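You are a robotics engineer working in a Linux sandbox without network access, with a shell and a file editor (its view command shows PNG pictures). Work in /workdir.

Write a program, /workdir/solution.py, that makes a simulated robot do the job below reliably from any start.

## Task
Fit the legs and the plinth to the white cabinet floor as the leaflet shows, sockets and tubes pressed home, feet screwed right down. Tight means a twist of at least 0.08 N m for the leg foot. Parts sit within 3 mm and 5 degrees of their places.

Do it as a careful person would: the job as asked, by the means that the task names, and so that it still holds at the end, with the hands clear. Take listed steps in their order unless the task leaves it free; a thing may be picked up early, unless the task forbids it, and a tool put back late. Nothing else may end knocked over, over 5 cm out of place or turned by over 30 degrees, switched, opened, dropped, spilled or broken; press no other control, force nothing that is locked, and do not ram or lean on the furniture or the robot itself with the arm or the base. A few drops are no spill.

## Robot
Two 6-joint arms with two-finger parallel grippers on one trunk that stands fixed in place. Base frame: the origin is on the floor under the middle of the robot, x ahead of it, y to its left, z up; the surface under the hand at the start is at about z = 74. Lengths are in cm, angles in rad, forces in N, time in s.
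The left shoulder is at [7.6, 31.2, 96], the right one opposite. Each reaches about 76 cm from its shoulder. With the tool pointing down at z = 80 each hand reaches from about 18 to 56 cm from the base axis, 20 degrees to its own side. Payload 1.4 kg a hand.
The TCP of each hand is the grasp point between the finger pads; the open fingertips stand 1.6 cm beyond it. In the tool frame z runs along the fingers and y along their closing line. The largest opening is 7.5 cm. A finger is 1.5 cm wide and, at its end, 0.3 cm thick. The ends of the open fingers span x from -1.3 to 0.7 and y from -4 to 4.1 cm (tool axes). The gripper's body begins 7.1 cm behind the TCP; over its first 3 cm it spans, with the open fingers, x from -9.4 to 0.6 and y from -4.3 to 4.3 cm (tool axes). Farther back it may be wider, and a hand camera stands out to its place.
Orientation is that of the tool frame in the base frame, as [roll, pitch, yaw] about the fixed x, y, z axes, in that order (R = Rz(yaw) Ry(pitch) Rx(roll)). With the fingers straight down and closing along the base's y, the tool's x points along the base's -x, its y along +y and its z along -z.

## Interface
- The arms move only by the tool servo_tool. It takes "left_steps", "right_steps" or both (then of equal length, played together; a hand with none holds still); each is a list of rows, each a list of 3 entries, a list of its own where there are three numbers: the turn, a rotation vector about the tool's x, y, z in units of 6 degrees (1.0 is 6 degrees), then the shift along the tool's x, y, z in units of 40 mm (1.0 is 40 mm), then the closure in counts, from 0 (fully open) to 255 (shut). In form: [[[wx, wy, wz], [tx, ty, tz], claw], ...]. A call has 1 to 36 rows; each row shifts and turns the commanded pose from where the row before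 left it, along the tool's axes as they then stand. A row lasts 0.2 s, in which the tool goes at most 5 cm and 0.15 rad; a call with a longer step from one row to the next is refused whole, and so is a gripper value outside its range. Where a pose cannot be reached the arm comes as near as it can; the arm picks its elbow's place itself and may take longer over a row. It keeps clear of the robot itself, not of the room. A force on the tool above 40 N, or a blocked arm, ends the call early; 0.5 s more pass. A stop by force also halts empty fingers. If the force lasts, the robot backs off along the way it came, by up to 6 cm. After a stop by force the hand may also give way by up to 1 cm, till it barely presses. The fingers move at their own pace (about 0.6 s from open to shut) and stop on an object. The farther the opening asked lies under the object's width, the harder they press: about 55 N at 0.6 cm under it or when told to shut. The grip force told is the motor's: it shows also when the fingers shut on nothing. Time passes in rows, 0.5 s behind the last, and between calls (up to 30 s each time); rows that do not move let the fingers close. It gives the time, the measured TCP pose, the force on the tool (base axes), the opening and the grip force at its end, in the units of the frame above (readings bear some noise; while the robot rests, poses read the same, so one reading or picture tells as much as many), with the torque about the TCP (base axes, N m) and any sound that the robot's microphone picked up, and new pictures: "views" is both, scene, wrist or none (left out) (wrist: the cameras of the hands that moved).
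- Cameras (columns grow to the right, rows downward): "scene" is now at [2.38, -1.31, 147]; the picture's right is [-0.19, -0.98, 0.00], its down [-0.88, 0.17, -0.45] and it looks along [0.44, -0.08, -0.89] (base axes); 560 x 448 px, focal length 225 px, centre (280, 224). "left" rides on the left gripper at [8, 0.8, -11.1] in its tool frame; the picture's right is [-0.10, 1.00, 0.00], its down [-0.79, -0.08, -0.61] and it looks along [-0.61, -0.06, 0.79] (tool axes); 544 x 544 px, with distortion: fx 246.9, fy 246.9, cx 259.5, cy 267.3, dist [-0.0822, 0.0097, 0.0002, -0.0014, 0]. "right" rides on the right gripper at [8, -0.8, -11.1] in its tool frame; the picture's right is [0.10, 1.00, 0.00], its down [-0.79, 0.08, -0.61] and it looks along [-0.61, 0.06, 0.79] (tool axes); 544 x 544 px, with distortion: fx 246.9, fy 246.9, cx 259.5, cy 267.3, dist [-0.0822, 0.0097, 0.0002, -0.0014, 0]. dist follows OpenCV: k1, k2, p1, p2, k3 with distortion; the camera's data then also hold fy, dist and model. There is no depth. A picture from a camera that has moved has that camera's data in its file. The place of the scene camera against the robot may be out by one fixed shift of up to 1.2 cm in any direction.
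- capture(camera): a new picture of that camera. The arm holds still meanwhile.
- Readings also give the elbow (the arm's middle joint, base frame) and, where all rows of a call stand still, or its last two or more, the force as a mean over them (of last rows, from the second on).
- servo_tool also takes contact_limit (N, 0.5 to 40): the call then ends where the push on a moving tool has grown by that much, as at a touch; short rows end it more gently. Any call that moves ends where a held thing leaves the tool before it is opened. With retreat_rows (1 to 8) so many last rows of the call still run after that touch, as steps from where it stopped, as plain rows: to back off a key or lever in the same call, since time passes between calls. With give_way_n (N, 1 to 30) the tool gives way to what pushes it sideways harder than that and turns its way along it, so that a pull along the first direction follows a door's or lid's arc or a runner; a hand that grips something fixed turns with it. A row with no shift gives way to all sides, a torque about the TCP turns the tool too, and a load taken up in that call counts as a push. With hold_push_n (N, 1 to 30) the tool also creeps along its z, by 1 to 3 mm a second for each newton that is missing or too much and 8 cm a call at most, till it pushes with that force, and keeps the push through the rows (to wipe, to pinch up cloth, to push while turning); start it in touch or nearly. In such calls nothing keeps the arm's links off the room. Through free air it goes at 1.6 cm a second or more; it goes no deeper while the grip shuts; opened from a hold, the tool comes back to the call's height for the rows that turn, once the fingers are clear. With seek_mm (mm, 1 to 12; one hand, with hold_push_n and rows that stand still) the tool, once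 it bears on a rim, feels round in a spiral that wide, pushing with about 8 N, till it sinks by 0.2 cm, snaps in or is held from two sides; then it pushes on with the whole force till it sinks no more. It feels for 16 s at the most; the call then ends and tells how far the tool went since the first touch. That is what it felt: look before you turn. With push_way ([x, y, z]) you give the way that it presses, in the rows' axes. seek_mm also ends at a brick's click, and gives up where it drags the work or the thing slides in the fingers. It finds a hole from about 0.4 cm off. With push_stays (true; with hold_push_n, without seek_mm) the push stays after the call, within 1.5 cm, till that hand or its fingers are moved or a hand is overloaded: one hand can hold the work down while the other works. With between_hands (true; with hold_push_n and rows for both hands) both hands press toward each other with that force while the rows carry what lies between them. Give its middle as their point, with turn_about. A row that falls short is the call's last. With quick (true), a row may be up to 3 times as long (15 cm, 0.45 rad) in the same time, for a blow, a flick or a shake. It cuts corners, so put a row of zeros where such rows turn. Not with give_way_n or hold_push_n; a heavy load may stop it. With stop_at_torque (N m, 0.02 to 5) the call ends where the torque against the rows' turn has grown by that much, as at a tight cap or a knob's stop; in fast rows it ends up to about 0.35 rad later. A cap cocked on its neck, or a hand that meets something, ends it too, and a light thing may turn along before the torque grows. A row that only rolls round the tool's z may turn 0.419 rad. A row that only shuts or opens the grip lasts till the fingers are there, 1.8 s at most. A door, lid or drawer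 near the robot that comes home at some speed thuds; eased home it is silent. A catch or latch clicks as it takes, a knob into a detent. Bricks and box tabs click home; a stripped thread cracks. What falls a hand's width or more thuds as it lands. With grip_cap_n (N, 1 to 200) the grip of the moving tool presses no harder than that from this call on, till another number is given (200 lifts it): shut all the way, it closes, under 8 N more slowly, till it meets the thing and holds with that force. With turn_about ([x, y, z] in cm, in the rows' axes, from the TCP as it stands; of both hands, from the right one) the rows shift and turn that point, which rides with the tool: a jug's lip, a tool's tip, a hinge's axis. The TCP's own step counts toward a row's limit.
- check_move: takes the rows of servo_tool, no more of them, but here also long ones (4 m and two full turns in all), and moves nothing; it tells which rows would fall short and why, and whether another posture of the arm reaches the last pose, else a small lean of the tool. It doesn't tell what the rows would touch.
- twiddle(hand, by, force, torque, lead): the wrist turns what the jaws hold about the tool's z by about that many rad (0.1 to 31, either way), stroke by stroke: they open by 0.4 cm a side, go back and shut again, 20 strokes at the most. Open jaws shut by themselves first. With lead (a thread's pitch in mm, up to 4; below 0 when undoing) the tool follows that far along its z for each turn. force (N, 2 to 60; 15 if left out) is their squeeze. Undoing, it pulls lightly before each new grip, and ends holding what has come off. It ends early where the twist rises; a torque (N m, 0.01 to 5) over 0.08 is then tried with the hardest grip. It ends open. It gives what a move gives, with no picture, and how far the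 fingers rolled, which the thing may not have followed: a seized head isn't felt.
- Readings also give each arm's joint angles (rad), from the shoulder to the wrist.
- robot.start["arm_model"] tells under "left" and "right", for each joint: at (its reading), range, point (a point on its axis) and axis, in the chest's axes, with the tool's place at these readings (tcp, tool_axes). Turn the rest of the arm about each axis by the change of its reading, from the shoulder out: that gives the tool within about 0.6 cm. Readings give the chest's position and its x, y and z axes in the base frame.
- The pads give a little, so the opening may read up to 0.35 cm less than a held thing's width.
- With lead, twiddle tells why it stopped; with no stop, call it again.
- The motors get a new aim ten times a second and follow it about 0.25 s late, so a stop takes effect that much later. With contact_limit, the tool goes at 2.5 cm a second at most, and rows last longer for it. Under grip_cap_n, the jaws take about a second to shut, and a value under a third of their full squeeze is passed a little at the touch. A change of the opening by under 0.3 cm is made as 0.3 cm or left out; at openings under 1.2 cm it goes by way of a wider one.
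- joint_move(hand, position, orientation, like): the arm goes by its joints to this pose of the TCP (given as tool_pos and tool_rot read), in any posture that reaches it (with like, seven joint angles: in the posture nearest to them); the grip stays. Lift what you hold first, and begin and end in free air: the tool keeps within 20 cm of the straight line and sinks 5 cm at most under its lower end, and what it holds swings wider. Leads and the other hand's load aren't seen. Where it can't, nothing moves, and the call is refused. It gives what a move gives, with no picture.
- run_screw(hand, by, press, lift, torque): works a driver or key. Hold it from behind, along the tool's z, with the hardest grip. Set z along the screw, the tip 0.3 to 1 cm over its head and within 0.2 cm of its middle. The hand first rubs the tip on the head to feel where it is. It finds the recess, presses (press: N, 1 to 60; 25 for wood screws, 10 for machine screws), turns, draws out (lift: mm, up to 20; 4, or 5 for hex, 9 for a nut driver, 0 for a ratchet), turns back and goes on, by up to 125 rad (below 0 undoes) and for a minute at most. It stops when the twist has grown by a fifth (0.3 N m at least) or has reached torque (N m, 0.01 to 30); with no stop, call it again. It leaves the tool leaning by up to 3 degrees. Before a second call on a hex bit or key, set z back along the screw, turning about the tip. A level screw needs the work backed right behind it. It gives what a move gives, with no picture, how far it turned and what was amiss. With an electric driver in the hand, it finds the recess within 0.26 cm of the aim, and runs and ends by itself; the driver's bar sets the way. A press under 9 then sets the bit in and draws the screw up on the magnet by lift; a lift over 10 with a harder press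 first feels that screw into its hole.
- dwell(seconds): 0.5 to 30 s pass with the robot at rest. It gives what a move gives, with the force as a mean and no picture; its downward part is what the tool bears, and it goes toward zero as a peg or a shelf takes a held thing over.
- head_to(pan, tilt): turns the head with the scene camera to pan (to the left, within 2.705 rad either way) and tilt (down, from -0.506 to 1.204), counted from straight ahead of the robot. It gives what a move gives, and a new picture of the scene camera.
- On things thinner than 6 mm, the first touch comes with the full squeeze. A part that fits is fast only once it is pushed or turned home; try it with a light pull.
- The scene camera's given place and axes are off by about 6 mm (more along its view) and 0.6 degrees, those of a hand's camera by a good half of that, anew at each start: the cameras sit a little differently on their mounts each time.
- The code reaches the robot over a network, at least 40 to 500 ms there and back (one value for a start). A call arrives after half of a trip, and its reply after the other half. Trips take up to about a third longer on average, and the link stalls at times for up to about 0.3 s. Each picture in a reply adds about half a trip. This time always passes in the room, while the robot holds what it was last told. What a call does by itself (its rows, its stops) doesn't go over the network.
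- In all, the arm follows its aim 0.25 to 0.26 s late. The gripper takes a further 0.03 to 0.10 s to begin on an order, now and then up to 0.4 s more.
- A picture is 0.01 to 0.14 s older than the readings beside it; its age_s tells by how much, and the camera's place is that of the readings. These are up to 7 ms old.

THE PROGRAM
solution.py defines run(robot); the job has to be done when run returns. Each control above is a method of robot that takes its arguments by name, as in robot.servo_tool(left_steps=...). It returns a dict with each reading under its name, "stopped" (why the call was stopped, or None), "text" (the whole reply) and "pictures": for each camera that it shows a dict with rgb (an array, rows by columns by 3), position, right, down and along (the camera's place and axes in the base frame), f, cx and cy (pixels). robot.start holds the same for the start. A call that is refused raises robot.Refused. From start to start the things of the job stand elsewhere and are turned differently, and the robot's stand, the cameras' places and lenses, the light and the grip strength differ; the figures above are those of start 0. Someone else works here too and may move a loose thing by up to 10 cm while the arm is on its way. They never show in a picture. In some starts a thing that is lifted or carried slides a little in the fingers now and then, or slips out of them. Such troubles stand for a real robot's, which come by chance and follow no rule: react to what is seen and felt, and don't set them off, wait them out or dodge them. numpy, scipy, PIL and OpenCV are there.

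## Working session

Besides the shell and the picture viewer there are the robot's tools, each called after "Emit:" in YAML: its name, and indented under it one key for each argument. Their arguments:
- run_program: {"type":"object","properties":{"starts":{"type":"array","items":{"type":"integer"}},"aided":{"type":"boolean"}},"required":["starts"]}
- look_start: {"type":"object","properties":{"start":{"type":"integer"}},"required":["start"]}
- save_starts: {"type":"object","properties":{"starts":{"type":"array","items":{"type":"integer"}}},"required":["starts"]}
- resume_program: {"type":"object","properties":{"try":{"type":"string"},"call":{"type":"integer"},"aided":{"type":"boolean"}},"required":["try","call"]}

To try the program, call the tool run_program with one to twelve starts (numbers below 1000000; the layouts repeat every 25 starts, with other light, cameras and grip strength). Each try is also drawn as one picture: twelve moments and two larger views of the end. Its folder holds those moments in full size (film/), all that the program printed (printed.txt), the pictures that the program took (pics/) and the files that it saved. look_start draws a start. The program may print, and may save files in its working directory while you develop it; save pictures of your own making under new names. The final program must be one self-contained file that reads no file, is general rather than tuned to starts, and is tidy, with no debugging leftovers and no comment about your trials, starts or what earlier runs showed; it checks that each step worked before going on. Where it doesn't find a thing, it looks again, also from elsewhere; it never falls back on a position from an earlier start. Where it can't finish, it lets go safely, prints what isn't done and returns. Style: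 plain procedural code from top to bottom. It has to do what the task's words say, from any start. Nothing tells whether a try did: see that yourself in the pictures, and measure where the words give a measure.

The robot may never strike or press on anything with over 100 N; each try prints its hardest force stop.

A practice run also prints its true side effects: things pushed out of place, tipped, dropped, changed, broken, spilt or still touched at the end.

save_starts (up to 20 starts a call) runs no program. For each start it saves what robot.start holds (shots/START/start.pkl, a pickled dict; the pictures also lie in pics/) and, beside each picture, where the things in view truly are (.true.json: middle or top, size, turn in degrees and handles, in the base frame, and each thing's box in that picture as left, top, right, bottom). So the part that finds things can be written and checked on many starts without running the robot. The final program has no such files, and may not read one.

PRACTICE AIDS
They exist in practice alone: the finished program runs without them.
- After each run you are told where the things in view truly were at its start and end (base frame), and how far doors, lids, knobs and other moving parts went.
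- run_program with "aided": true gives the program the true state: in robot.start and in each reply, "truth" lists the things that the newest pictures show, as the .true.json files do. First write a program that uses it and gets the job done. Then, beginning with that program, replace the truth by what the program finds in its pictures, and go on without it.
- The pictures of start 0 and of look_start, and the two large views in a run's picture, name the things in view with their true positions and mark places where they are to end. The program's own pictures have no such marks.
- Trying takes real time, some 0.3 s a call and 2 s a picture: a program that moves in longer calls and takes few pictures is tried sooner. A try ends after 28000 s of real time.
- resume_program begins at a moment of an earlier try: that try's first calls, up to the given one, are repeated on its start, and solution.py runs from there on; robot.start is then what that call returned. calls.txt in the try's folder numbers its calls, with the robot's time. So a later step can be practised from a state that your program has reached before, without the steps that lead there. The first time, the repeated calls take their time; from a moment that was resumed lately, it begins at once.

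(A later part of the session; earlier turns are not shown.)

```bash
cd /workdir && cat src/l_plinth.py 2>/dev/null || ls src
```

```text
# ---------------------------------------------------------------- the plinth
# One hand can't hold the plinth upright as far out as its place. So it is first stood between
# the legs; there each hand pinches one end, askew.

PLINTH_SEAT = shift([8.55, 0, PLINTH.home])
PLINTH_STANDS = shift([[x, 0, FLOOR_TOP] for x in (-3, -2, -1)])
SLOTS = np.array([[0, 10.5, 4], [0, -10.5, 4]])
ENDS = np.array([[0, 15, 4], [0, -15, 4]])
BETWEEN_LEGS, BEYOND_LEGS = -2.0, PLINTH_SEAT[0, 3] + 1.2     # where it goes up and down, in x
OVER_FEET = FOOT.home + FOOT.height + 3.0                      # its height on the way there


def clip_yaw(clip):
    """Look from both sides how far a clip is turned on its tube."""
    poses, views = seats(CLIP, clip.seat) @ turn(Z, np.arange(0, 360, 3) * DEG), []
    for _ in range(3):
        sides = np.array([-Y, Y]) @ clip.pose[:3, :3].T
        look_at(spot(clip.pose, [3.2, 0, 2.5]) + 1.6 * sides, unit(sides + 1.3 * Z), 14, views, 2)
        signs = [np.maximum(sign, 0.3 * sign) for sign in (part_signs(view, [clip]) for view in views)]
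        edges = [(edge_maps(view, *cells(view, middle(clip))[::-1].astype(int)), view.unexplained) for view in views]
        best = best_match(views, signs, CLIP, poses, CELL, edges)
        print(f'  clip {clip.seat} v{DEV.n - 1} {len(views)} yaw {np.arctan2(best.pose[1, 0], best.pose[0, 0]) / DEG:.0f} merit {best.merit:.1f}', versus(CLIP, best.pose))  #D
        if best.merit > 10:
            break
    pose = max(poses, key=lambda pose: pose[:3, 0] @ best.pose[:3, 0])
    fits = [fit(view, CLIP, pose, spread([0.05] * 3, [0, 0, 6]), [clip]) for view in views] + [(pose, 0.1)]
    tab = sum(share ** 4 * pose[:3, 0] for pose, share in fits)
    yaw = np.arctan2(tab[1], tab[0])
    clip.pose = seats(CLIP, clip.seat)[0] @ turn(Z, yaw)
    print(f'  fine yaw {yaw / DEG:.0f}')  #D
    return yaw


def plan_nudge(clip, yaw):
    """The arm, and the poses of its shut fingers, that push a clip's tab round toward the plinth's side."""
    side, tube = np.sign(yaw), shift(LEGS[clip.seat])
    goal = make_thing(CLIP, clip.pose @ turn(Z, -side * min(abs(yaw), 50 * DEG)))
    tips = spot(tube @ turn(Z, yaw + side * np.linspace(55 * DEG, 15 * DEG - min(abs(yaw), 50 * DEG), 40)), [3.2, 0, 6.4])
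    heading, slant, roll = (a.ravel() * DEG for a in np.meshgrid(range(-120, 121, 10), range(0, 76, 5), range(0, 360, 15)))
    hands = turn(Z, heading) @ turn(Y, -slant) @ turn(Z, roll) @ DOWN @ shift([0.1, 0, -1.45])
    best = Record(cost=np.inf)
    for arm in job.arms:
        costs = sum(joint_strain(arm, shift(tip) @ hands) for tip in (tips[0] + HOVER * Z, tips[0], tips[-1]))
        costs = with_crowding(costs + slant ** 2 + parked(arm), arm, shift(tips[0]) @ hands, 0, job.things + job.bench)
        for tip in tips[[15, 30]]:
            costs = with_crowding(costs, arm, shift(tip) @ hands, 0, all_but(clip))
        if costs.min() < best.cost:
            best = Record(cost=costs.min(), arm=arm, poses=shift(tips) @ hands[costs.argmin()])
    if np.isinf(best.cost):
        raise Setback("the fingertips don't reach the clip's tab")
    gaps = arm_gaps(best.arm, posture(best.arm, best.poses, -0.1), 0, [goal])[0]
    print(f'  nudge {best.arm.name} cost {best.cost:.1f} z', best.poses[0][:3, 2], 'y', best.poses[0][:3, 1], np.argmax(gaps <= max(gaps.min(), 0)))  #D
    return best.arm, best.poses[:1 + np.argmax(gaps <= max(gaps.min(), 0))]


def square_clip(clip):
    """A clip is free to turn on its tube; see that its tab faces the plinth's place."""
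    for _ in range(8):
        yaw = clip_yaw(clip)
        if abs(yaw) < 10 * DEG:
            return
        arm, poses = plan_nudge(clip, yaw)
        ready_fingers(arm, 0)
        travel(arm, shift(HOVER * Z) @ poses[0], rest=0)
        land(arm, poses[0], height=HOVER)
        follow(arm, posture(arm, poses[::-2][::-1], -0.1))
        follow(arm, posture(arm, poses[:-13:-4], -0.1), rest=0)
        follow(arm, upward_path(arm, HOVER), rest=0)
    raise Setback("a plinth clip does not face the plinth's side")


def plan_pinch(arm, plinth):
    """Choose how a hand takes its end of the plinth: as squarely and as deep as its reach allows."""
    heading, slant, bite = (a.ravel() for a in np.meshgrid(np.arange(0, 46, 2.5) * DEG, np.arange(40, 76, 5) * DEG, [1.1, 1.5, 1.9]))
    depth = (PLINTH.high[0] * np.sin(heading) + bite) / np.cos(heading)
    widths = PLINTH.high[0] * np.cos(heading) + depth * np.sin(heading)
    grasps = (shift(np.outer(arm.side * (15 - depth), Y) + 6.5 * Z) @ turn(Z, arm.side * (heading - 90 * DEG))
              @ shift(np.outer(arm.side * widths / 2, Y)) @ turn(Y, -slant) @ DOWN @ shift([0.85, 0, -1.6]))
    places = np.array([plinth.pose, PLINTH_SEAT, shift([BEYOND_LEGS, 0, FLOOR_TOP]), PLINTH_STANDS[-1]])
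    costs = strain(arm, places[:, None] @ grasps, OVER_FEET - FLOOR_TOP).mean(0) + (heading / (20 * DEG)) ** 2 + 3 / bite ** 2
    for place in places[:2]:
        costs = with_crowding(costs, arm, place @ grasps, widths + 0.8, all_but(plinth))
    if np.isinf(costs.min()):
        raise Setback(f"the {arm.name} hand can't reach the end of the plinth")
    print(f'  fork {arm.name} {heading[costs.argmin()] / DEG:.0f} {slant[costs.argmin()] / DEG:.0f} {bite[costs.argmin()]} cost {costs.min():.1f}')  #D
    arm.grip, arm.width = inv(grasps[costs.argmin()]), widths[costs.argmin()]


def joined(poses):
    """The plinth's pose from two, each of which is right at one end."""
    left, right = map(spot, poses, ENDS)
    along = unit(left - right)
    front = unit(np.cross(along, sum(poses)[:3, 2]))
    return frame(front, along, np.cross(front, along), (left + right) / 2) @ shift(-ENDS.mean(0))


def end_signs(view, pose, shifts):
    """How well the plinth's near end fits the picture and the cabinet floor, for each of these shifts.

    Its lower and upper edge are the first that are met from its middle outward, but the lower
    one does not show against the side of the cabinet floor, which is of the same board.
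    """
    end, eye, signs = 15 * view.arm.side, spot(inv(pose), spot(view.pose)), []
    for height, outward in [(0, -1), (PLINTH.height, 1)]:
        ladder = np.arange(-2.6, 3, 0.04)
        rungs = plane_grid(height + outward * ladder, np.linspace(0.4, 1.2, 9), end)[..., [1, 2, 0]]
        colours = np.log(colours_at(view, project(view, apply(pose, rungs))).mean(1) + 15)
        colours += colours - colours.mean(1, keepdims=True)
        steps = norm(colours[4:] - colours[:-4], axis=1)
        first = steps / (steps + 0.05 + np.maximum.accumulate(np.r_[np.full(7, 0.1), steps[:-7]]))
        corners = shifts @ pose[:3, :3] + [0.8, end, height]
        seen_at = eye[2] + (corners[..., 2] - eye[2]) * (end - eye[1]) / (corners[..., 1] - eye[1])
        signs.append(np.interp(outward * (seen_at - height), ladder[2:-2], first))
    lower = spot(pose, [0.8, end, 0]) + shifts
    gap = lower[..., 2] - FLOOR_TOP
    merged = (abs(MAP[0, 0, 1] + CELL * cells(view, lower)[..., 0]) > FLOOR_HALF[1] - 0.15) & (gap < 0.15)
    return np.maximum(signs[0], 0.45 * merged) + signs[1] + np.interp(gap, [-0.4, -0.05, 0.05, 0.2], [-1, 0.15, 0.15, 0])


def fit_ends(plinth, guess, views):
    """The plinth's pose near a guess by a view of each end, the least share of its edges that were found, and its merit."""
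    shifts = plane_grid(np.arange(-1.5, 1.51, 0.05), np.arange(-2, 2.01, 0.04), 0)[..., [2, 0, 1]]
    poses = [fit(view, PLINTH, guess, spread([0.3, 0.3, 0.3], [0, 2, 0]), [plinth])[0] for view in views]
    for _ in range(2):
        poses = [shift((spot(guess, end) - spot(pose, end)) * [0, 1, 1]) @ pose for pose, end in zip(poses, ENDS)]
        signs = [end_signs(view, pose, shifts) - abs(shifts) @ [0, 0.15, 0.15] for view, pose in zip(views, poses)]
        merits = sum(sign.max(1) for sign in signs)
        along = merits.argmax()
        pose = joined([shift(shifts[along, sign[along].argmax()]) @ pose for pose, sign in zip(poses, signs)])
        poses, shares = zip(*(fit(view, PLINTH, pose, spread([0.25, 0.1, 0.05], [0, 2, 0.5]), [plinth]) for view in views))
    return Record(pose=joined(poses), share=min(shares), merit=merits.max() + 2 * sum(shares))


def place_plinth(plinth, views):
    """The plinth's best fit: about where it is reckoned to be, or with one end slid down in the fingers."""
    slid = [shift(end) @ turn(X, np.sign(end[1]) * 5 * DEG) @ shift(-end) for end in ENDS]
    fits = [fit_ends(plinth, plinth.pose @ slide, views) for slide in [np.eye(4)] + slid]
    DEV.merits = [round(found.merit, 2) for found in fits]  #D
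    return fits[np.argmax(np.array([found.merit for found in fits]) - [0, 0.1, 0.1])]


def see_plinth(plinth):
    """Set the plinth's pose by what each hand's camera shows of its own end."""
    found = place_plinth(plinth, [hand_view(arm) for arm in job.arms])
    print(f'    see v{DEV.n - 1} {found.share:.2f}', *DEV.merits, mmdeg(step_to(plinth.pose, found.pose)), 'seat', mmdeg(step_to(PLINTH_SEAT, found.pose)), versus(PLINTH, found.pose))  #D
    if found.share < 0.35:
        job.things.remove(plinth)
        raise Setback("the plinth is not where it should be")
    plinth.pose = found.pose


def regrip(plinth):
    """See how the plinth sits in both hands."""
    see_plinth(plinth)
    for arm in job.arms:
        arm.grip = inv(tool_pose(arm)) @ plinth.pose


def holding():
    return [arm for arm in job.arms if arm.opening > 1]


def held_pose():
    return joined([load_pose(arm) for arm in job.arms])


def carry(pose, rows, **options):
    """Take the hands that hold the plinth straight to where it has this pose."""
    follow_together({arm: nearest_path(arm, pose @ inv(arm.grip), rows) for arm in holding()}, **options)


def bear(plinth, pose, rows, **options):
    """Carry the plinth in both hands to a pose, and note where it has got to."""
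    carry(pose, rows, **options)
    if len(holding()) < 2:
        raise Setback("the plinth slipped from a hand")
    plinth.pose = held_pose()
    plinth_note(plinth, pose)  #D
    if options.get("picture"):
        regrip(plinth)


def off_seat(plinth):
    return apply(plinth.pose, SLOTS) - apply(PLINTH_SEAT, SLOTS)


def hooked(plinth):
    return np.all((off_seat(plinth) > -1.2) & (off_seat(plinth) < [0.4, 1.2, PLINTH.entry - 0.5]))


def raise_up(plinth, **options):
    """Carry the plinth up till it is well above the feet."""
    x, y, _ = spot(held_pose())
    bear(plinth, shift([x if x < LEGS[0, 0] else BEYOND_LEGS, y, OVER_FEET]), 16, **options)


def hook_on(plinth):
    """Carry the plinth over the legs, draw its back against the tabs and let its slots down on them."""
    raise_up(plinth, picture=True)
    if apply(plinth.pose, ENDS * [1, 1, 0])[:, 2].min() < OVER_FEET - 1.5:
        raise Setback("the plinth slid in the fingers")
    bear(plinth, shift([BEYOND_LEGS, 0, OVER_FEET]), 16, picture=True)
    for aside, pull in [(0, 0.4), (0, 0.7), (0.25, 0.55), (-0.25, 0.55), (0, 1.0)]:
        entry = shift([0, aside, PLINTH.entry]) @ PLINTH_SEAT @ turn(Y, -2 * DEG)
        bear(plinth, shift([1.2, 0, 2.4]) @ entry, 12, picture=True)
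        bear(plinth, shift([0.7, 0, 1.2]) @ entry, 4)
        bear(plinth, shift([-pull, 0, 1.0]) @ entry, 5, rest=1)
        bear(plinth, shift([-pull, 0, -1.3]) @ entry, 8, rest=1, picture=True)
        if hooked(plinth):
            return
        bear(plinth, shift(1.2 * Z) @ entry, 6, rest=1)
    raise Setback("the plinth's slots do not go onto the tabs")


def let_down(plinth):
    """Lower the hooked plinth onto the cabinet floor, midway in the play of its slots."""
    aside = -plinth.stray
    for _ in range(4):
        bear(plinth, shift([0, aside, 0.8]) @ PLINTH_SEAT, 4, rest=1)
        bear(plinth, shift([0, aside, -0.6]) @ PLINTH_SEAT, 6, rest=1, picture=True)
        miss = plinth.pose[1, 3] + plinth.stray
        if abs(miss) < 0.12 and off_seat(plinth)[:, 2].max() < 0.2:
            break
        aside -= 0.8 * miss


def pinch(plinth):
    """Take the plinth by both ends."""
    for arm in sorted(job.arms, key=parked):
        plan_pinch(arm, plinth)
        ready_fingers(arm, arm.width + 1.5)
        take_up_command(arm)
        follow(arm, route(arm, posture(arm, shift(1.3 * HOVER * Z) @ plinth.pose @ inv(arm.grip), 0)))
    see_plinth(plinth)
    for arm in job.arms:
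        land(arm, plinth.pose @ inv(arm.grip), height=HOVER)
    job.squeeze = 20
    for arm in job.arms:
        arm.claw = closure(0)
    play({arm: [arm.command] * 5 for arm in job.arms}, picture=True)
    regrip(plinth)
    for arm in job.arms:
        arm.thrust = PLINTH.weight / 2 * Z - 4 * arm.side * Y


def release_both():
    for arm in job.arms:
        arm.thrust = 0
    play({arm: [arm.motor] * 2 for arm in job.arms})
    for arm in job.arms:
        arm.claw = closure(arm.opening + 0.8)
    play({arm: [arm.command] * 3 for arm in job.arms})
    job.squeeze = 200
    follow_together({arm: upward_path(arm, 1.3 * HOVER) for arm in job.arms}, picture=True)


def see_hanging(plinth):
    """See where the plinth has come to rest, and how far along that is from where the hands took it to be.

    The views of its ends show little of that, so its back is looked at, too.
    """
    reckoned, views = plinth.pose[1, 3], []
    see_plinth(plinth)
    look_at(apply(plinth.pose, ENDS + 4 * Z), unit(Z - X), 28, views, 2)
    for view in views:
        pose, share = fit(view, PLINTH, plinth.pose, spread([0.05, 0.15, 0.05], [0, 0.5, 0]), [plinth])
        print(f'    back v{view.n} {share:.2f} cal {view.share:.2f}', spot(view.pose).round(), mmdeg(step_to(PLINTH_SEAT, pose)), versus(PLINTH, pose))  #D
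        plinth.pose = shift((share > 0.35) * 0.7 * (pose[1, 3] - plinth.pose[1, 3]) * Y) @ plinth.pose
    plinth.stray = np.clip(plinth.pose[1, 3] - reckoned, -0.2, 0.2)


def stand_back(plinth):
    """Stand the plinth between the legs again; if one hand has lost it, the other only lowers its end."""
    if len(holding()) == 2 and held_pose()[0, 3] > 0:
        with suppress(Setback):
            raise_up(plinth)
            bear(plinth, shift([BETWEEN_LEGS, 0, OVER_FEET]), 16)
    if len(holding()) < 2 and plinth in job.things:
        job.things.remove(plinth)
    plinth.pose = shift([BETWEEN_LEGS if held_pose()[0, 3] < LEGS[0, 0] else BEYOND_LEGS, 0, FLOOR_TOP])
    carry(shift(-0.3 * Z) @ plinth.pose, 16)


def hang_plinth(plinth):
    """Hang the plinth on the clips; if that fails, stand it between the legs again."""
    pinch(plinth)
    try:
        if not hooked(plinth):
            hook_on(plinth)
        let_down(plinth)
    except Setback:
        stand_back(plinth)
        raise
    finally:
        release_both()
    see_hanging(plinth)
    if np.any(abs(off_seat(plinth)) > [0.3, 0.2, 0.3]):
        raise Setback("the plinth does not hang in its place")
    plinth.seat, plinth.fast = 0, True


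def make_way(parts):
    """Stand the plinth elsewhere on the table, if it keeps the hands from all of these parts."""
    if not parts or not loose(PLINTH) or any(hardship(part, np.eye(4)) < AWKWARD for part in parts):
        return
    plinth = loose(PLINTH)[0]
    ways = np.concatenate([middle(part) + np.outer(np.linspace(0, 0.6, 20), to_shoulder(part)) for part in parts])
    grid = plane_grid(np.arange(-12, 13, 4), np.arange(-60, 61, 3), 0).reshape(-1, 3)
    places = np.vstack([plinth.pose[None], (shift(grid)[:, None] @ resting(PLINTH, step=30)).reshape(-1, 4, 4)])
    bases = apply(places, np.linspace(*ENDS * [1, 1.1, 0], 12))
    off_the_ways = norm(bases[:, :, None] - ways, axis=-1).min((1, 2)) > 9
    free = gaps_to([other for other in all_but(plinth) if other is not job.bench[0]], bases, 3).min(0) > 3.5
    places = places[off_the_ways & free & (distance(job.bench[0].kind.shape, bases).max(1) < 0.1)]
    if len(places) and not off_the_ways[0]:
        onward = (reach_costs(PLINTH, places, HOVER) + reach_costs(PLINTH, PLINTH_STANDS, HOVER).min(0)).min((1, 2))
        put_down(*bring(PLINTH, places[onward <= max(onward.min(), 12)]))


def fit_plinth():
    if not any(abs(middle(plinth)[:2]).max() < 12 for plinth in loose(PLINTH)):
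        put_down(*bring(PLINTH, PLINTH_STANDS))
    plinth = loose(PLINTH)[0]
    if middle(plinth)[0] < LEGS[0, 0]:
        for leg in range(CLIP.count):
            square_clip(seated(CLIP, leg))
    hang_plinth(plinth)
```

```bash
cd /workdir && cat src/z_run.py && cat src/k_job.py
```

```text
# ---------------------------------------------------------------- the job

def seated(kind, leg):
    return next((thing for thing in job.things if thing.kind is kind and thing.seat == leg), None)


def steps_left():
    return [(kind, leg) for kind in SMALL_PARTS + [PLINTH] for leg in range(kind.count)
            if not (seated(kind, leg) and seated(kind, leg).fast)]


def fit_part(kind, leg):
    if kind is PLINTH:
        return fit_plinth()
    skill, finish = {SOCKET: (set_socket, press_home), TUBE: (set_tube, press_home),
                     CLIP: (set_clip, press_home), FOOT: (set_foot, screw_down)}[kind]
    job.heard = ""
    thing = seated(kind, leg) or set_part(kind, leg, skill)
    if not thing.fast:
        finish(thing)


def sunk(arm):
    """Whether the load has already gone into a seat."""
    kind, place = arm.load.kind, spot(load_pose(arm))
    return norm((LEGS - place)[:, :2], axis=1).min() < 0.6 and place[2] < kind.home + kind.entry - 0.3


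def free_hands():
    """Let go safely of whatever the hands hold, and draw them up."""
    job.squeeze = 200
    for arm in job.arms:
        arm.thrust = 0
        if arm.opening < 0.12:
            arm.load = None
        if arm.load and sunk(arm):
            let_go(arm, HOVER + 4)
        elif arm.load:
            set_aside(arm)
        elif job.bench and not parked(arm):
            set_fingers(arm, arm.opening + 1.0, 3)
            follow(arm, upward_path(arm, max(14 - tool_pose(arm)[2, 3], 0)), rest=0)


def recover(kind, leg, thorough):
    """After a setback: free the hands and find out anew where things are."""
    busy = [arm for arm in job.arms if not parked(arm)]
    place = spot(tool_pose(busy[0])) if busy else LEGS[leg]
    for arm in busy:
        arm.shunned.append(arm.motor)
    free_hands()
    if kind is PLINTH:
        if missing(PLINTH) or thorough:
            job.things = [thing for thing in job.things if thing.kind is not PLINTH]
            views = [scene_view()]
            look_at(place * [1, 1, 0] + plane_grid(*[np.arange(-12, 13, 6)] * 2, 3).reshape(-1, 3), Z, 32, views, 3)
            pose = find_plinth(views)
            job.things += [] if pose is None else [make_thing(PLINTH, pose)]
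        return
    views = []
    if not seated(kind, leg) and norm((place - LEGS[leg])[:2]) < 6:
        job.things = [thing for thing in job.things if thing.seat is not None or norm((middle(thing) - LEGS[leg])[:2]) > 3]
        look_at(LEGS[[leg]] + (kind.home + kind.height) * Z, Z, 14, views, 2)
        job.things.append(make_thing(kind, seats(kind, leg)[0]))
        job.things[-1].fast = kind is not FOOT and "snap" in job.heard
        below = seated(SOCKET if kind is TUBE else TUBE, leg)
        if not inspect(job.things[-1], leg, views) and below and "pop" in job.heard and not inspect(below, leg, views):
            raise Setback(f"the {below.kind.name} has come off")
    if not seated(kind, leg):
        if missing(kind):
            survey(views, place, 14)
        if missing(kind) or thorough:
            survey(views + [scene_view()])
        if thorough:
            make_way(loose(kind))


def persist(kind, leg):
    """Work at one step till another one is due. Each setback brings a fresh look and a plan that may be tighter."""
    for arm in job.arms:
        arm.shunned = []
    for attempt in range(10):
        job.leeway = min(0.4 + 0.1 * attempt, 0.8)
        try:
            if attempt:
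                recover(kind, leg, thorough=attempt % 3 == 0)
            fit_part(kind, leg)
        except Setback as why:
            print(f"Setback with {kind.name} {leg + 1}: {why}")
        if steps_left()[:1] != [(kind, leg)]:
            return True
    return False


def work():
    for _ in range(len(steps_left()) + 6):
        if not steps_left() or not persist(*steps_left()[0]):
            break
    steps = steps_left()
    for _ in range(3):
        try:
            if steps:
                free_hands()
            for arm in job.arms:
                park(arm)
        except Setback as why:
            print(f"Setback in clearing the hands: {why}")
    print("Not done: " + ", ".join(f"{kind.name} {leg + 1}" for kind, leg in steps) if steps else "All parts are fitted.")


def run(robot):
    robot = Spy(robot)  #D
    vars(job).update(robot=robot, things=[], bench=[], whites={}, heard="", squeeze=200, rakings=0, leeway=0.4,
                     dice=np.random.default_rng(0))
    job.arms = [make_arm("left", 1), make_arm("right", -1)]
    for _ in range(3):
        try:
            first_look()
        except Setback as why:
            print(f"Setback in looking round: {why}")
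        else:
            return work()
    print("Not done: no part is fitted.")
# ---------------------------------------------------------------- the steps of the job

FIRM_PRESS = [6, 14, 20, 25, 29, 32]
FIRM_TWIST = 0.15                                              # N m, beyond the wrist's own friction


def seats(kind, leg):
    return shift(LEGS[leg] + kind.home * Z) @ turn(Z, np.arange(kind.symmetry) * 2 * np.pi / kind.symmetry)


def feel_in(arm, goal, depth, force):
    """Set the load on its seat again and again, till a push sinks it by this depth.

    The place of a tube's lower end is least certain across the fingers' closing line.
    """
    kind, misses, strays = arm.load.kind, [], [np.zeros(3)]
    rim, across = shift(kind.entry * Z) @ goal, np.cross(tool_pose(arm)[:3, 1], Z)
    stretch = np.eye(3) + (kind is TUBE) * (0.3 * np.eye(3) + np.outer(across, across))
    for attempt in range(1, 25):
        aim = best_aim(misses, stretch) - np.mean(strays[-3:], 0)
        land(arm, shift(aim) @ rim @ inv(arm.grip), 0.25)
        miss = step_to(rim, load_pose(arm))[:3] * [1, 1, 0]
        if norm(miss - aim) > 1.5:
            raise Setback(f"something is in the way of the {kind.name}")
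        strays.append(np.clip(miss - aim, -0.6, 0.6))
        push(arm, [force / 2, force, force], spot(arm.grip), shift(miss - 1.5 * depth * Z) @ rim @ inv(arm.grip))
        print('    land', (best_aim(misses, stretch)[:2] * 10).round(1), (miss[:2] * 10).round(1), mmdeg(step_to(rim, load_pose(arm))), versus(kind, rim) * DEV.pics, job.heard)  #D
        misses.append(step_to(rim, load_pose(arm))[:3])
        if misses[-1][2] < -depth:
            return
        push(arm, [force / 3, 0], spot(arm.grip))
        if attempt % 4 == 0:
            follow(arm, upward_path(arm, 1.5), picture=True)
            arm.grip = arm.first_grip
            look_in_hand(arm)
    raise Setback(f"the {kind.name} does not go onto its seat")


def press(arm, pose, point, forces):
    """Press a point of the tool down toward a pose, harder and harder, till a part snaps in."""
    force = forces[0] / 2
    for harder in forces:
        miss = step_to(pose, tool_pose(arm))
        if "snap" in job.heard or miss[2] < -0.6 or norm(miss[:2]) > 1.0:
            break
        try:
            push(arm, [(force + harder) / 2, harder, harder], point, shift(miss[:3] * [1, 1, 0]) @ pose)
        except Setback:
            print('    stopped')  #D
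            return
        print(f'    {harder}N', mmdeg(step_to(pose, tool_pose(arm))), job.heard, arm.reply[arm.name + '_force'][2], arm.opening)  #D
        force = harder
    push(arm, [force / 2, 1, 0], point)


def press_in_grip(arm, goal, forces):
    press(arm, goal @ inv(arm.grip), spot(arm.grip), forces)
    return "snap" in job.heard


def set_socket(arm, goal):
    feel_in(arm, goal, 0.2, 14)
    return press_in_grip(arm, goal, [21])


def set_tube(arm, goal):
    feel_in(arm, goal, 0.5, 4)
    return press_in_grip(arm, goal, [10, 16, 20, 24])


def set_clip(arm, goal):
    """Slide a clip down its tube by short stages. Where it catches it is not forced: let go, it comes free."""
    feel_in(arm, goal, 0.5, 3)
    for height in np.linspace(CLIP.entry - 0.5, -0.1, 8)[1:]:
        follow(arm, straight_path(arm, shift(height * Z) @ goal @ inv(arm.grip), 3), rest=1, press=2)
        print('    stage', round(height, 1), mmdeg(step_to(goal, load_pose(arm))), arm.reply[arm.name + '_force'][2])  #D
        if step_to(goal, load_pose(arm))[2] > height + 0.7:
            break
    push(arm, [1, 0], spot(arm.grip))
    return True


def set_foot(arm, goal):
    feel_in(arm, goal, 0.55, 3)
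    push(arm, [1, 0], spot(arm.grip))
    return False


def inspect(thing, leg, views):
    """See that a part sits on its seat, and how deep. If it is askew or upside down it counts as loose, else as lost."""
    kind = thing.kind
    seat = max(seats(kind, leg), key=lambda seat: seat[:3, 0] @ thing.pose[:3, 0])
    plays = [(0.07, 1.5)] + [(0.15, 6 if kind is TUBE else 10)] * (kind in (TUBE, FOOT) and not thing.fast)
    fits = [fit(view, kind, shift(height * Z) @ seat, spread([aside, aside, 0.3], [tilt, tilt, 4]), [thing])
            for view, height, (aside, tilt) in product(views, np.arange(0, kind.entry, 0.6), plays)]
    doubts = [0.015 * lean(pose) / DEG + 0.08 * thing.fast * abs(pose[2, 3] - kind.home) - share + (share < 0.45)
              for pose, share in fits]
    pose, share = fits[np.argmin(doubts)] if fits else (seat, 0)
    print(f'  SET {kind.name} {leg} fast {thing.fast} v{DEV.n - 1} {share:.2f}', mmdeg(step_to(seat, pose)), versus(kind, seat))  #D
    if share < 0.45:
        job.things.remove(thing)
        return False
    thing.fast = thing.fast and pose[2, 3] < kind.home + (0.6 if "snap" in job.heard else 0.3)
    thing.pose = seat if thing.fast else pose
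    askew = lean(pose) > 5 * DEG and (kind is TUBE or (kind is FOOT and pose[2, 3] > FOOT.home + 1.0))
    thing.seat = leg if thing.fast or not (upside_down(thing, views) or askew) else None
    return thing.seat == leg


def set_part(kind, leg, skill):
    """Bring a loose part onto its seat, let go of it and see that it sits there."""
    if kind is TUBE:
        secure_last_tube()
    arm, goal = bring(kind, seats(kind, leg))
    thing = arm.load
    thing.fast = skill(arm, goal)
    let_go(arm, HOVER + 4 * (kind is CLIP))
    if not inspect(thing, leg, [hand_view(arm)]):
        raise Setback(f"the {kind.name} does not sit on its seat")
    return thing


def press_home(thing):
    """Press a socket by its plate, or a tube or a clip by its rim, with both fingertips till it is home."""
    kind = thing.kind
    height, passing, opening, forces = {SOCKET: (1.25, 4.7, 4.7, FIRM_PRESS), TUBE: (TUBE.height, 2.55, 2.55, FIRM_PRESS),
                                        CLIP: (1.6, 5.0, 3.5, [4, 7, 10])}[kind]
    around, slant = (a.ravel() * DEG for a in np.meshgrid(np.arange(0, 360, 10), np.arange(-50, 51, 5)))
    tips = np.c_[np.clip(-5 * slant, -0.6, 0.5), 0 * slant, 0 * slant + 1.55]
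    poses = shift(spot(thing.pose, height * Z)) @ turn(Z, around) @ turn(Y, slant) @ DOWN @ shift(-tips)
    drawbacks = 4 * slant ** 2 + 20 * (kind is CLIP) * np.sin(around) ** 4
    costs = np.array([with_crowding(strain(arm, poses, HOVER) + drawbacks + parked(arm), arm, poses, passing,
                                    all_but(thing)) for arm in job.arms])
    if np.isinf(costs.min()):
        raise Setback("the fingertips don't reach")
    a, best = np.unravel_index(costs.argmin(), costs.shape)
    arm, rise, snapped, job.heard = job.arms[a], HOVER + 4 * (kind is CLIP), "snap" in job.heard, ""
    travel(arm, shift(rise * Z) @ poses[best], rest=0)
    set_fingers(arm, passing, picture=kind is TUBE)
    aim, home = poses[best], shift((kind.home - thing.pose[2, 3]) * Z) @ poses[best]
    if kind is TUBE and not inspect(thing, thing.seat, [hand_view(arm)]):
        raise Setback("the leg tube does not sit right")
    print(f'  tips slant {slant[best] / DEG:.0f} mouth {thing.mouth:.1f}')  #D
    for _ in range(5):
        land(arm, shift(0.3 * Z) @ aim)
        aside = spot(inv(poses[best]) @ tool_pose(arm))[1]
        if abs(aside) < 0.12:
            break
        aim = aim @ shift(-0.6 * aside * Y)
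    if opening != passing:
        set_fingers(arm, opening, 3)
    press(arm, home, tips[best], forces)
    arm.claw = closure(passing)
    follow(arm, upward_path(arm, rise), picture=True)
    thing.presses += 1
    thing.fast = snapped or "snap" in job.heard or kind is CLIP or thing.presses > 2
    if inspect(thing, thing.seat, [hand_view(arm)]) and thing.pose[2, 3] > kind.home + kind.entry - 0.2:
        thing.seat = None
    if not thing.fast or thing not in job.things:
        raise Setback(f"the {kind.name} has not gone home")


def plan_stroke(foot):
    """The arm, its grasp and the angles of the longest easy stroke that turns a foot clockwise."""
    angles = np.arange(36) * -10 * DEG
    best = Record(merit=0)
    for arm, slant in product(job.arms, np.arange(-40, 51, 5) * DEG):
        grasp = shift(2.8 * Z) @ turn(Y, -slant) @ DOWN @ shift([0.3, 0, -0.4])
        poses = shift(spot(foot.pose)) @ turn(Z, angles) @ grasp
        costs = strain(arm, shift((FOOT.home - foot.pose[2, 3]) * Z) @ poses, 4.0)
        costs = with_crowding(costs, arm, poses, 7.0, all_but(foot))
        for first, count in product(range(36), range(4, 21)):
            span = np.take(costs, range(first, first + count), mode="wrap")
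            merit = (count - 1) / (count + 6) / (1 + 0.1 * span.max() + 0.1 * span.mean() + 0.05 * parked(arm))
            if merit > best.merit:
                best = Record(merit=merit, arm=arm, grasp=grasp, angles=angles[first] + angles[[0, count - 1]])
    if not best.merit:
        raise Setback("no hand can turn the foot")
    return best.arm, best.grasp, best.angles


def stroke_path(arm, place, grasp, first, last, lead=0.0):
    """Postures that take a grasp round a foot from one angle to another, rising by lead in each turn."""
    speeds = np.minimum(*[np.arange(1, abs(first - last) / 0.13 + 4)[::way] for way in (1, -1)]).clip(0, 3)
    turned = (last - first) * np.r_[0, np.cumsum(speeds) / speeds.sum()]
    path = posture(arm, shift(np.outer(turned / (2 * np.pi) * lead, Z)) @ place @ turn(Z, first + turned) @ grasp, -0.1)
    if np.isnan(path).any():
        raise Setback("a pose is out of reach")
    return path


def screw_down(foot):
    """Turn a foot stroke by stroke, till it is right down and has twice withstood a firm twist.

    The fingers squeeze only as hard as that takes: they slip well before they could lever the leg out.
    """
    arm, grasp, (first, last) = plan_stroke(foot)
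    print(f'  stroke {arm.name} slant {lean(grasp @ DOWN) / DEG:.0f} span {(first - last) / DEG:.0f}')  #D
    ready_fingers(arm, 6.5)
    place = shift(LEGS[foot.seat] + foot.pose[2, 3] * Z)
    start, withstood, free_twists = min(first, last + angle_left(foot)), 0, []
    travel(arm, shift(2.7 * Z) @ place @ turn(Z, start) @ grasp)
    land(arm, place @ turn(Z, start) @ grasp, height=2.5)
    job.squeeze = 9
    for _ in range(int(8 * 2 * np.pi / (first - last))):
        set_fingers(arm, 0, 4)
        a = step_to(place @ turn(Z, start) @ grasp, tool_pose(arm)), arm.opening, arm.reply[arm.name + '_grip_force']  #D
        try:
            follow(arm, stroke_path(arm, place, grasp, start, last, PITCH), rest=1, press=3)
            twist = arm.reply[arm.name + "_moment"][2]
        except Setback:
            twist = np.inf
        b = step_to(place @ turn(Z, last) @ grasp, tool_pose(arm)), arm.opening, twist, round((start - last) / DEG)  #D
        set_fingers(arm, 6.5, 2)
        take_up_command(arm)
        start = min(first, last + angle_left(foot, start - last))
        follow(arm, stroke_path(arm, place, grasp, last, start), picture=True)
        pose, share = fit(hand_view(arm), FOOT, place, spread([0.05, 0.05, 0.3], [1, 1, 0]), [foot])
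        print(f'    v{DEV.n - 1} shut', mmdeg(a[0])[:-15], *a[1:], 'end', mmdeg(b[0]), *b[1:], f'z {pose[2, 3]:.2f} {share:.2f}', versus(FOOT, pose))  #D
        if share < 0.35:
            job.things.remove(foot)
            raise Setback("the leg foot is not in its tube")
        foot.pose = place = shift(LEGS[foot.seat] + pose[2, 3] * Z)
        if pose[2, 3] > FOOT.home + 0.18:
            free_twists.append(twist)
        elif twist > np.median(free_twists[-5:] or 0.1) + FIRM_TWIST:
            withstood += 1
        elif pose[2, 3] < FOOT.home + 0.11:
            job.squeeze = min(job.squeeze + 3, 24)
        if withstood == 2:
            job.squeeze, foot.fast = 200, True
            follow(arm, upward_path(arm, HOVER), rest=0)
            return
    raise Setback("the leg foot does not get tight")


def angle_left(foot, turned=0.0):
    """How far a foot has yet to be turned, with a good bit to spare."""
    return max((foot.pose[2, 3] - FOOT.home) / PITCH * 2 * np.pi - turned, 0) + 50 * DEG
```

```bash
cd /workdir && cat src/g_find.py
```

```text
# ---------------------------------------------------------------- finding things
# Pictures are laid out on one map at the height of the cabinet floor. A thing is where its
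# silhouettes from all these points of view cover its colour best.

CELL = 0.2
MAP = plane_grid(np.arange(-40, 48, CELL), np.arange(-80, 80, CELL), FLOOR_TOP).astype(np.float32)


def cells(view, points):
    """Column and row of the map in which points appear."""
    eye = spot(view.pose)
    flat = eye + (points - eye) * (eye[2] - FLOOR_TOP) / np.maximum(eye[2] - points[..., 2:], 1.0)
    return ((flat - MAP[0, 0])[..., 1::-1] / CELL).astype(np.float32)


def silhouette(view, shape, pose, corner=(0, 0), size=MAP.shape[1::-1]):
    mask = np.zeros(size[::-1], np.uint8)
    for prism in shape:
        outer = cv2.convexHull(cells(view, apply(pose, rims(prism))).reshape(-1, 2))
        cv2.fillConvexPoly(mask, np.int32((outer - corner) * 16), 1, shift=4)
        if prism[7]:
            area, gap = cv2.intersectConvexConvex(*cells(view, apply(pose, rims(prism, bore=True))))
            if area > 1:
                cv2.fillConvexPoly(mask, np.int32((gap - corner) * 16), 0, shift=4)
    return mask


def widened(mask, by):
    cross = np.ones((2 * int(abs(by) / CELL) + 1,) * 2, np.uint8)
    return (cv2.dilate if by > 0 else cv2.erode)(mask.astype(np.uint8), cross) > 0


def chart(view):
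    """Lay a picture out on the map: how light, warm and red each cell is, and its weight.

    Grey is what lies between the picture's darkest shades and the cabinet floor's white.
    """
    pixels = project(view, MAP)
    colours = colours_at(view, pixels)
    light = colours.mean(2) + 1
    steep = unit(spot(view.pose) - MAP)[..., 2]
    view.weight = np.float32((sample(view.free, pixels) > 0.99) * np.clip(1.6 * steep - 0.6, 0, 1))
    view.board = silhouette(view, FLOOR.shape, np.eye(4))
    board = widened(view.board, -2) & (view.weight > 0.2)
    camera = view.arm.name if view.arm else "scene"
    if board.sum() * CELL ** 2 > 60:
        job.whites[camera] = np.percentile(colours[board], 70, axis=0)
    white = job.whites.get(camera, np.full(3, 180.0))
    shades = view.smooth[::4, ::4].reshape(-1, 3) / 256
    black = np.median(shades[shades.sum(1).argsort()[len(shades) // 20:len(shades) // 7]], 0)
    grey = black + np.multiply.outer(light - black.mean(), (white - black) / (white - black).mean())
    tint = np.float32((colours - grey) / light[..., None])
    view.looks = np.float16([light / white.mean(), tint[..., 0] - tint[..., 2], tint[..., 0] - tint[..., 1]])
    return view


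def agreed(views, signs):
    """The mean, over the views that see a cell, of their signs for and against."""
    return sum(signs) / (sum(view.weight * (sign != 0) for view, sign in zip(views, signs)) + 0.2)


def edge_maps(view, row, column, half=80):
    """How surely an edge runs through each cell near one, for each of eight directions."""
    fine = (np.arange(-2 * half, 2 * half) - 0.5) * CELL / 2
    colours = colours_at(view, project(view, MAP[row, column] + plane_grid(fine, fine, 0)))
    pixel = norm(MAP[row, column] - spot(view.pose)) / view.lens[0, 0] / (CELL / 2)
    colours = cv2.GaussianBlur(colours, (0, 0), 0.8)
    maps = np.zeros((8, len(MAP) + 2 * half, len(MAP[0]) + 2 * half), np.uint8)
    down, right = np.gradient(colours, axis=(0, 1))
    across = np.arctan2(2 * np.sum(down * right, 2), np.sum(right ** 2 - down ** 2, 2)) / 2
    change = (right * np.cos(across)[..., None] + down * np.sin(across)[..., None]) * max(pixel, 1)
    size, strength = norm(change, axis=2), contrast(change, colours)
    grid, step = np.indices(size.shape)[::-1].transpose(1, 2, 0), np.dstack([np.cos(across), np.sin(across)])
    strength *= (size >= sample(size, grid + step)) & (size >= sample(size, grid - step))
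    for k in range(8):
        aligned = cv2.dilate(np.float32(strength * np.sin(across - k * np.pi / 8) ** 10), np.ones((3, 3)))
        maps[k, row:row + 2 * half, column:column + 2 * half] = 255 * cv2.resize(
            cv2.GaussianBlur(aligned, (0, 0), 1.0), None, fx=0.5, fy=0.5, interpolation=cv2.INTER_AREA)
    return maps[:, half:-half, half:-half]


def best_match(views, signs, kind, poses, reach, edges=()):
    """Shift each pose by up to reach; give the one whose silhouettes and edges fit best."""
    best, steps = Record(merit=-np.inf), int(reach / CELL)
    limits, window = (steps, np.array(MAP.shape[1::-1]) - steps - 1), (2 * steps + 1,) * 2
    for pose in poses:
        filled, traced = np.zeros((2, *window), np.float32)
        area = 0
        for view, sign in zip(views, signs):
            extent = cells(view, apply(pose, kind.edges[::3, :3]))
            low, high = np.clip([extent.min(0) - 2, extent.max(0) + 3], *limits).astype(int)
            patch = sign[low[1] - steps:high[1] + steps, low[0] - steps:high[0] + steps]
            if (high > low).all() and patch.any():
                mask = silhouette(view, kind.shape, pose, low, high - low) * np.float32(CELL ** 2)
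                filled += cv2.matchTemplate(patch, mask, cv2.TM_CCORR)
                area += np.sum(mask * abs(patch[steps:-steps, steps:-steps]))
        for view, (maps, weight) in zip(views, edges):
            lines = outline(kind, spot(inv(pose), spot(view.pose)))
            at = cells(view, apply(pose, lines[:, :3]))
            way = cells(view, apply(pose, lines[:, :3] + kind.gap * lines[:, 3:])) - at
            column, row = np.clip(np.rint(at), *limits).astype(int).T
            lengths = np.minimum(norm(way, axis=1) * CELL, kind.gap) * weight[row, column]
            ways = np.rint(np.arctan2(way[:, 1], way[:, 0]) * 8 / np.pi).astype(int) % 8
            found = sliding_window_view(maps, window, (1, 2))[ways, row - steps, column - steps]
            traced += np.tensordot(lengths / 255, found, 1) - 0.25 * lengths.sum()
        _, merit, _, (column, row) = cv2.minMaxLoc(filled + 4 * traced)
        if merit > best.merit:
            best = Record(kind=kind, merit=merit, edges=4 * traced[row, column], area=area,
                          pose=shift(np.array([row - steps, column - steps, 0]) * CELL) @ pose)
    return best


def spun(kind, pose, degrees):
    """A pose turned about the upright through the thing's middle."""
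    centre = shift(spot(pose, kind.middle))
    return centre @ turn(Z, np.asarray(degrees) * DEG) @ inv(centre) @ pose


def find_large(views, kind, colour, yaws):
    """The pose of a large upright thing whose colour stands out on the table, or None."""
    signs = [np.clip(colour(*np.float32(view.looks)), -1, 1) * view.weight * widened(job.table_top, -2) for view in views]
    _, blots, stats, middles = cv2.connectedComponentsWithStats(np.uint8(widened(agreed(views, signs) > 0.3, -0.4)))
    found = [Record(merit=0, pose=None)]
    for blot in 1 + np.argsort(-stats[1:, 4])[:3]:
        column, row = middles[blot].astype(int)
        near = widened(blots == blot, 8)
        useful = np.argsort([-np.maximum(sign[near], 0).sum() for sign in signs])[:5]
        pose = shift((MAP[row, column] - kind.middle) * [1, 1, 0])
        for turns, reach in [(yaws, 12), (range(-12, 13, 4), 5), (range(-3, 4), 1)]:
            pose[2, 3] = FLOOR_TOP * np.all(abs(spot(pose, kind.middle)[:2]) < FLOOR_HALF)
            best = best_match([views[k] for k in useful], [signs[k] for k in useful], kind, spun(kind, pose, turns), reach)
            pose = best.pose
        on_table = distance(job.bench[0].kind.shape, apply(pose, kind.edges[:, :3]) * [1, 1, 0] - Z) < 0
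        found += [best] * int(best.merit > 0.3 * best.area and on_table.mean() > 0.7)
    return max(found, key=lambda match: match.merit).pose


def find_table(view):
    """The table ends at the first long straight edge before and beside the cabinet floor."""
    eye, (light, warm, _) = spot(view.pose), np.float32(view.looks)
    looks = cv2.GaussianBlur(np.dstack([np.log(light), 2 * warm]), (0, 0), 2)
    xs, ys = MAP[:, 0, 0], MAP[0, :, 1]
    across, along = looks[:, abs(ys) < 56], looks[abs(xs - 14) < 34].swapaxes(0, 1)
    ends = []
    for axis, side, line, strip in [(0, -1, xs, across), (1, -1, ys, along), (1, 1, ys, along)]:
        line = side * (eye[axis] + (line - eye[axis]) * eye[2] / (eye[2] - FLOOR_TOP))
        change = np.percentile(norm(np.gradient(strip, axis=0), axis=2), 30 - 15 * axis, axis=1)
        change *= line > FLOOR_HALF[axis] + 3
        ends.append(side * line[change >= 0.5 * change.max()].min())
    return make_kind("table", [box((ends[0], xs[-1]), ends[1:], (-3, 0))], gap=4)


def find_bench(views):
    """Find the table and what stays on it; the first view is the scene camera's."""
    table = find_table(views[0])
    job.bench = [make_thing(kind, np.eye(4)) for kind in (table, FLOOR, STOPS)]
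    job.bench.append(make_thing(TRUNK, np.mean([shoulder_pose(arm) @ inv(arm.root) for arm in job.arms], 0)))
    job.table_top = distance(table.shape, MAP * [1, 1, 0]) <= 0
    behind = np.float32(MAP[..., 0] > FLOOR_HALF[0] + 2)
    for kind, colour, yaws in [
            (BLOCK, lambda light, warm, red: (red - 0.33 * warm - 0.045) / 0.02, range(0, 90, 15)),
            (LEAFLET, lambda light, warm, red: np.minimum(0.13 - warm, light - 0.5) / 0.07 * behind, (-15, 0, 15))]:
        pose = find_large(views, kind, colour, yaws)
        if pose is not None:
            job.bench.append(make_thing(kind, pose))


def find_plinth(views):
    """The green board is found by its colour, and its front by the dark slots."""
    pose = find_large(views, PLINTH, lambda light, warm, red: (-0.04 - red) / 0.04, range(0, 180, 15))
    if pose is None:
        return None
    slots = np.array([[-0.7, y + dy, z] for y in (-10.5, 10.5) for dy in (-1, 0, 1) for z in (3.7, 4.5)])
    poses, darkness = [pose, pose @ shift(1.6 * X) @ turn(Z, np.pi)], [0, 0]
    for view in views:
        side = int(spot(inv(pose), spot(view.pose))[0] > 0.8)
        facing = -unit(spot(inv(poses[side]), spot(view.pose)))[0]
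        darkness[side] += facing * darker(view, apply(poses[side], slots), apply(poses[side], slots + [0.7, 0, 3.5]))
    return poses[np.argmax(darkness)]


def part_signs(view, ignore=()):
    """For each cell: above zero where a small part shows, below where none does."""
    board, (light, warm, _) = widened(view.board, 0.5), np.float32(view.looks)
    around = [cv2.morphologyEx(light * mask, cv2.MORPH_CLOSE, np.ones((45, 45))) for mask in (board, ~board)]
    dark = np.log(np.where(board, *around) / light)
    sign = np.clip((0.075 + 0.2 * dark - warm) / 0.07, -1, 1)
    sign[board] = np.minimum(sign, np.clip((dark - 0.2) / 0.12, -1, 1))[board]
    known = np.zeros(sign.shape, bool)
    for thing in job.bench[3:] + job.things:
        mask = silhouette(view, thing.kind.shape, thing.pose)
        if thing.kind is BLOCK:
            sign[(mask > 0) & (sign < 0)] *= 0.3
        elif thing not in ignore:
            known |= widened(mask, 0.3 + 0.02 * thing.kind.size)
    view.unexplained = np.float16(np.sqrt(view.weight) * ~known)
    beyond = silhouette(view, job.bench[0].kind.shape, np.eye(4)) == 0
    return np.float32(np.where(known | beyond, np.minimum(sign, 0), sign) * view.weight)


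def levels_near(place):
    """The heights at which a part near this place may rest."""
    levels = set()
    for point in place * [1, 1, 0] + 0.5 * Z + 1.5 * np.array([X, -X, Y, -Y]):
        under = [item.kind for item in job.bench if item.kind in (FLOOR, BLOCK)
                 and (abs(spot(inv(item.pose), point)) < abs(item.kind.edges[:, :3]).max(0)).all()]
        levels |= {0} if not under else {FLOOR_TOP} if under[0] is FLOOR else {3.0, 0.8}
    return levels


def mouth_sign(view, pose):
    """Above zero if a tube's mouth is at the end where this pose has it: a closed end shades off evenly."""
    eye = spot(inv(pose), spot(view.pose))
    end = TUBE.height * Z * (eye[2] > TUBE.middle[2])
    facing = unit(eye - end)[2] * (not 0 < eye[2] < TUBE.height)
    pixel = norm(eye - end) / view.lens[0, 0] / max(abs(facing), 0.01)
    grid = plane_grid(*[np.linspace(-1.4, 1.4, 29)] * 2, 0)
    face, radii = apply(pose, end + grid), norm(grid, axis=2)
    inner, rim = radii < 1.25 - 2 * pixel, abs(radii - 1.28) < 0.05
    if pixel > 0.25 or not in_sight(view, face[inner] + 0.5 * np.sign(facing) * pose[:3, 2]).all():
        return 0.0
    light = np.log(1 + sample(cv2.GaussianBlur(view.rgb.mean(2), (0, 0), 1.0), project(view, face)))
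    light -= (grid + Z) @ np.linalg.lstsq(grid[inner] + Z, light[inner], rcond=None)[0]
    uneven = np.ptp(np.percentile(light[inner], [8, 92])) + 0.4 * (np.median(light[rim]) - light[radii < 0.7].mean())
    view.uneven = (uneven, facing, 100 * pixel)  #D
    return np.sign(facing) * np.clip((uneven - 0.115) / 0.05, -1.3, 2) * min(0.12 / pixel, 1.2) ** 2


def judge_mouth(thing, views):
    """Weigh which end of a tube is open; turn its pose end for end, and tell so, if need be."""
    for view in views:
        pose, share = fit(view, TUBE, thing.pose, spread([0.15, 0.15, 0], [0, 0, 2]), [thing])
        thing.mouth += mouth_sign(view, pose) * (share > 0.45)
        if share > 0.45 and hasattr(view, 'uneven'): mouth_note(view, pose)  #D
    wrong = thing.mouth < 0
    if wrong:
        thing.pose, thing.mouth = thing.pose @ END_FOR_END, -thing.mouth
    return wrong


def upside_down(thing, views):
    """Whether a thing is a tube that a look from near by shows with its mouth down."""
    thing.mouth = min(thing.mouth, 0.5)
    return thing.kind is TUBE and judge_mouth(thing, views)


def guess_part(views, signs, row, column):
    """The small parts that may explain a spot on the map, the likeliest first."""
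    place = MAP[row, column]
    worth = [abs(sign[row - 20:row + 20, column - 20:column + 20]).sum() / norm(spot(view.pose) - place)
             for view, sign in zip(views, signs)]
    useful = np.argsort(worth)[::-1][:4]
    views, signs = [views[k] for k in useful], [np.minimum(signs[k], 0.4 * signs[k]) for k in useful]
    edges = [(edge_maps(view, row, column), view.unexplained) for view in views]
    guesses = []
    for usual in (True, False):
        for level, kind in product(levels_near(place), SMALL_PARTS):
            for lie in kind.lies[:kind.rests] if usual else kind.lies[kind.rests:]:
                if level != 0.8 or (kind is FOOT and lie == (0, 0)):
                    guess = best_match(views, signs, kind, shift([*place[:2], level]) @ resting(kind, lie, 24), 3.6, edges)
                    guess = best_match(views, signs, kind, spun(kind, guess.pose, range(-12, 13, 4)), 0.6, edges)
                    depth = -gaps_to(job.bench + job.things, apply(guess.pose, kind.edges[None, :, :3]), 0).min()
                    guess.merit -= 8 * (not usual) + 30 * max(depth - 0.4, 0)
                    guesses.append(guess)
        guesses.sort(key=lambda guess: -guess.merit)
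        if guesses[0].edges > 12 * len(views) and guesses[0].merit > 1.4 * guesses[1].merit:
            break
    return guesses


def find_parts(views, region, strict=False):
    """Add the small parts that these views show in a region of the map; give the doubtful places."""
    signs = [part_signs(view) for view in views]
    untried = np.float32(widened(job.table_top, 1) & region)
    doubtful = []
    for _ in range(30):
        likely = cv2.GaussianBlur(np.maximum(agreed(views, signs), 0), (0, 0), 1.2 / CELL) * untried
        _, peak, _, (column, row) = cv2.minMaxLoc(likely)
        if peak < 0.2:
            break
        cv2.circle(untried, (column, row), int(3.5 / CELL), 0, -1)
        best, *others = guess_part(views, signs, row, column)
        rival = next((other.merit for other in others if not best.kind is other.kind is TUBE), 0)
        lead = min(best.merit, best.edges + 8) - 0.5 * best.area
        found = (lead > 25 and best.merit > rival + 15) or (lead > 9 and missing(best.kind) and not strict)
        guess_note(found, peak, best, others, strict)  #D
        if found:
            job.things.append(make_thing(best.kind, best.pose))
            for view, sign in zip(views, signs):
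                mask = widened(silhouette(view, best.kind.shape, best.pose), 0.5)
                sign[mask & (sign > 0)], view.unexplained[mask] = -0.01, 0
        elif lead > 0:
            doubtful.append(spot(best.pose, best.kind.middle))
        if all(kind.count == sum(thing.kind is kind for thing in job.things) for kind in SMALL_PARTS):
            return []
    return doubtful
```

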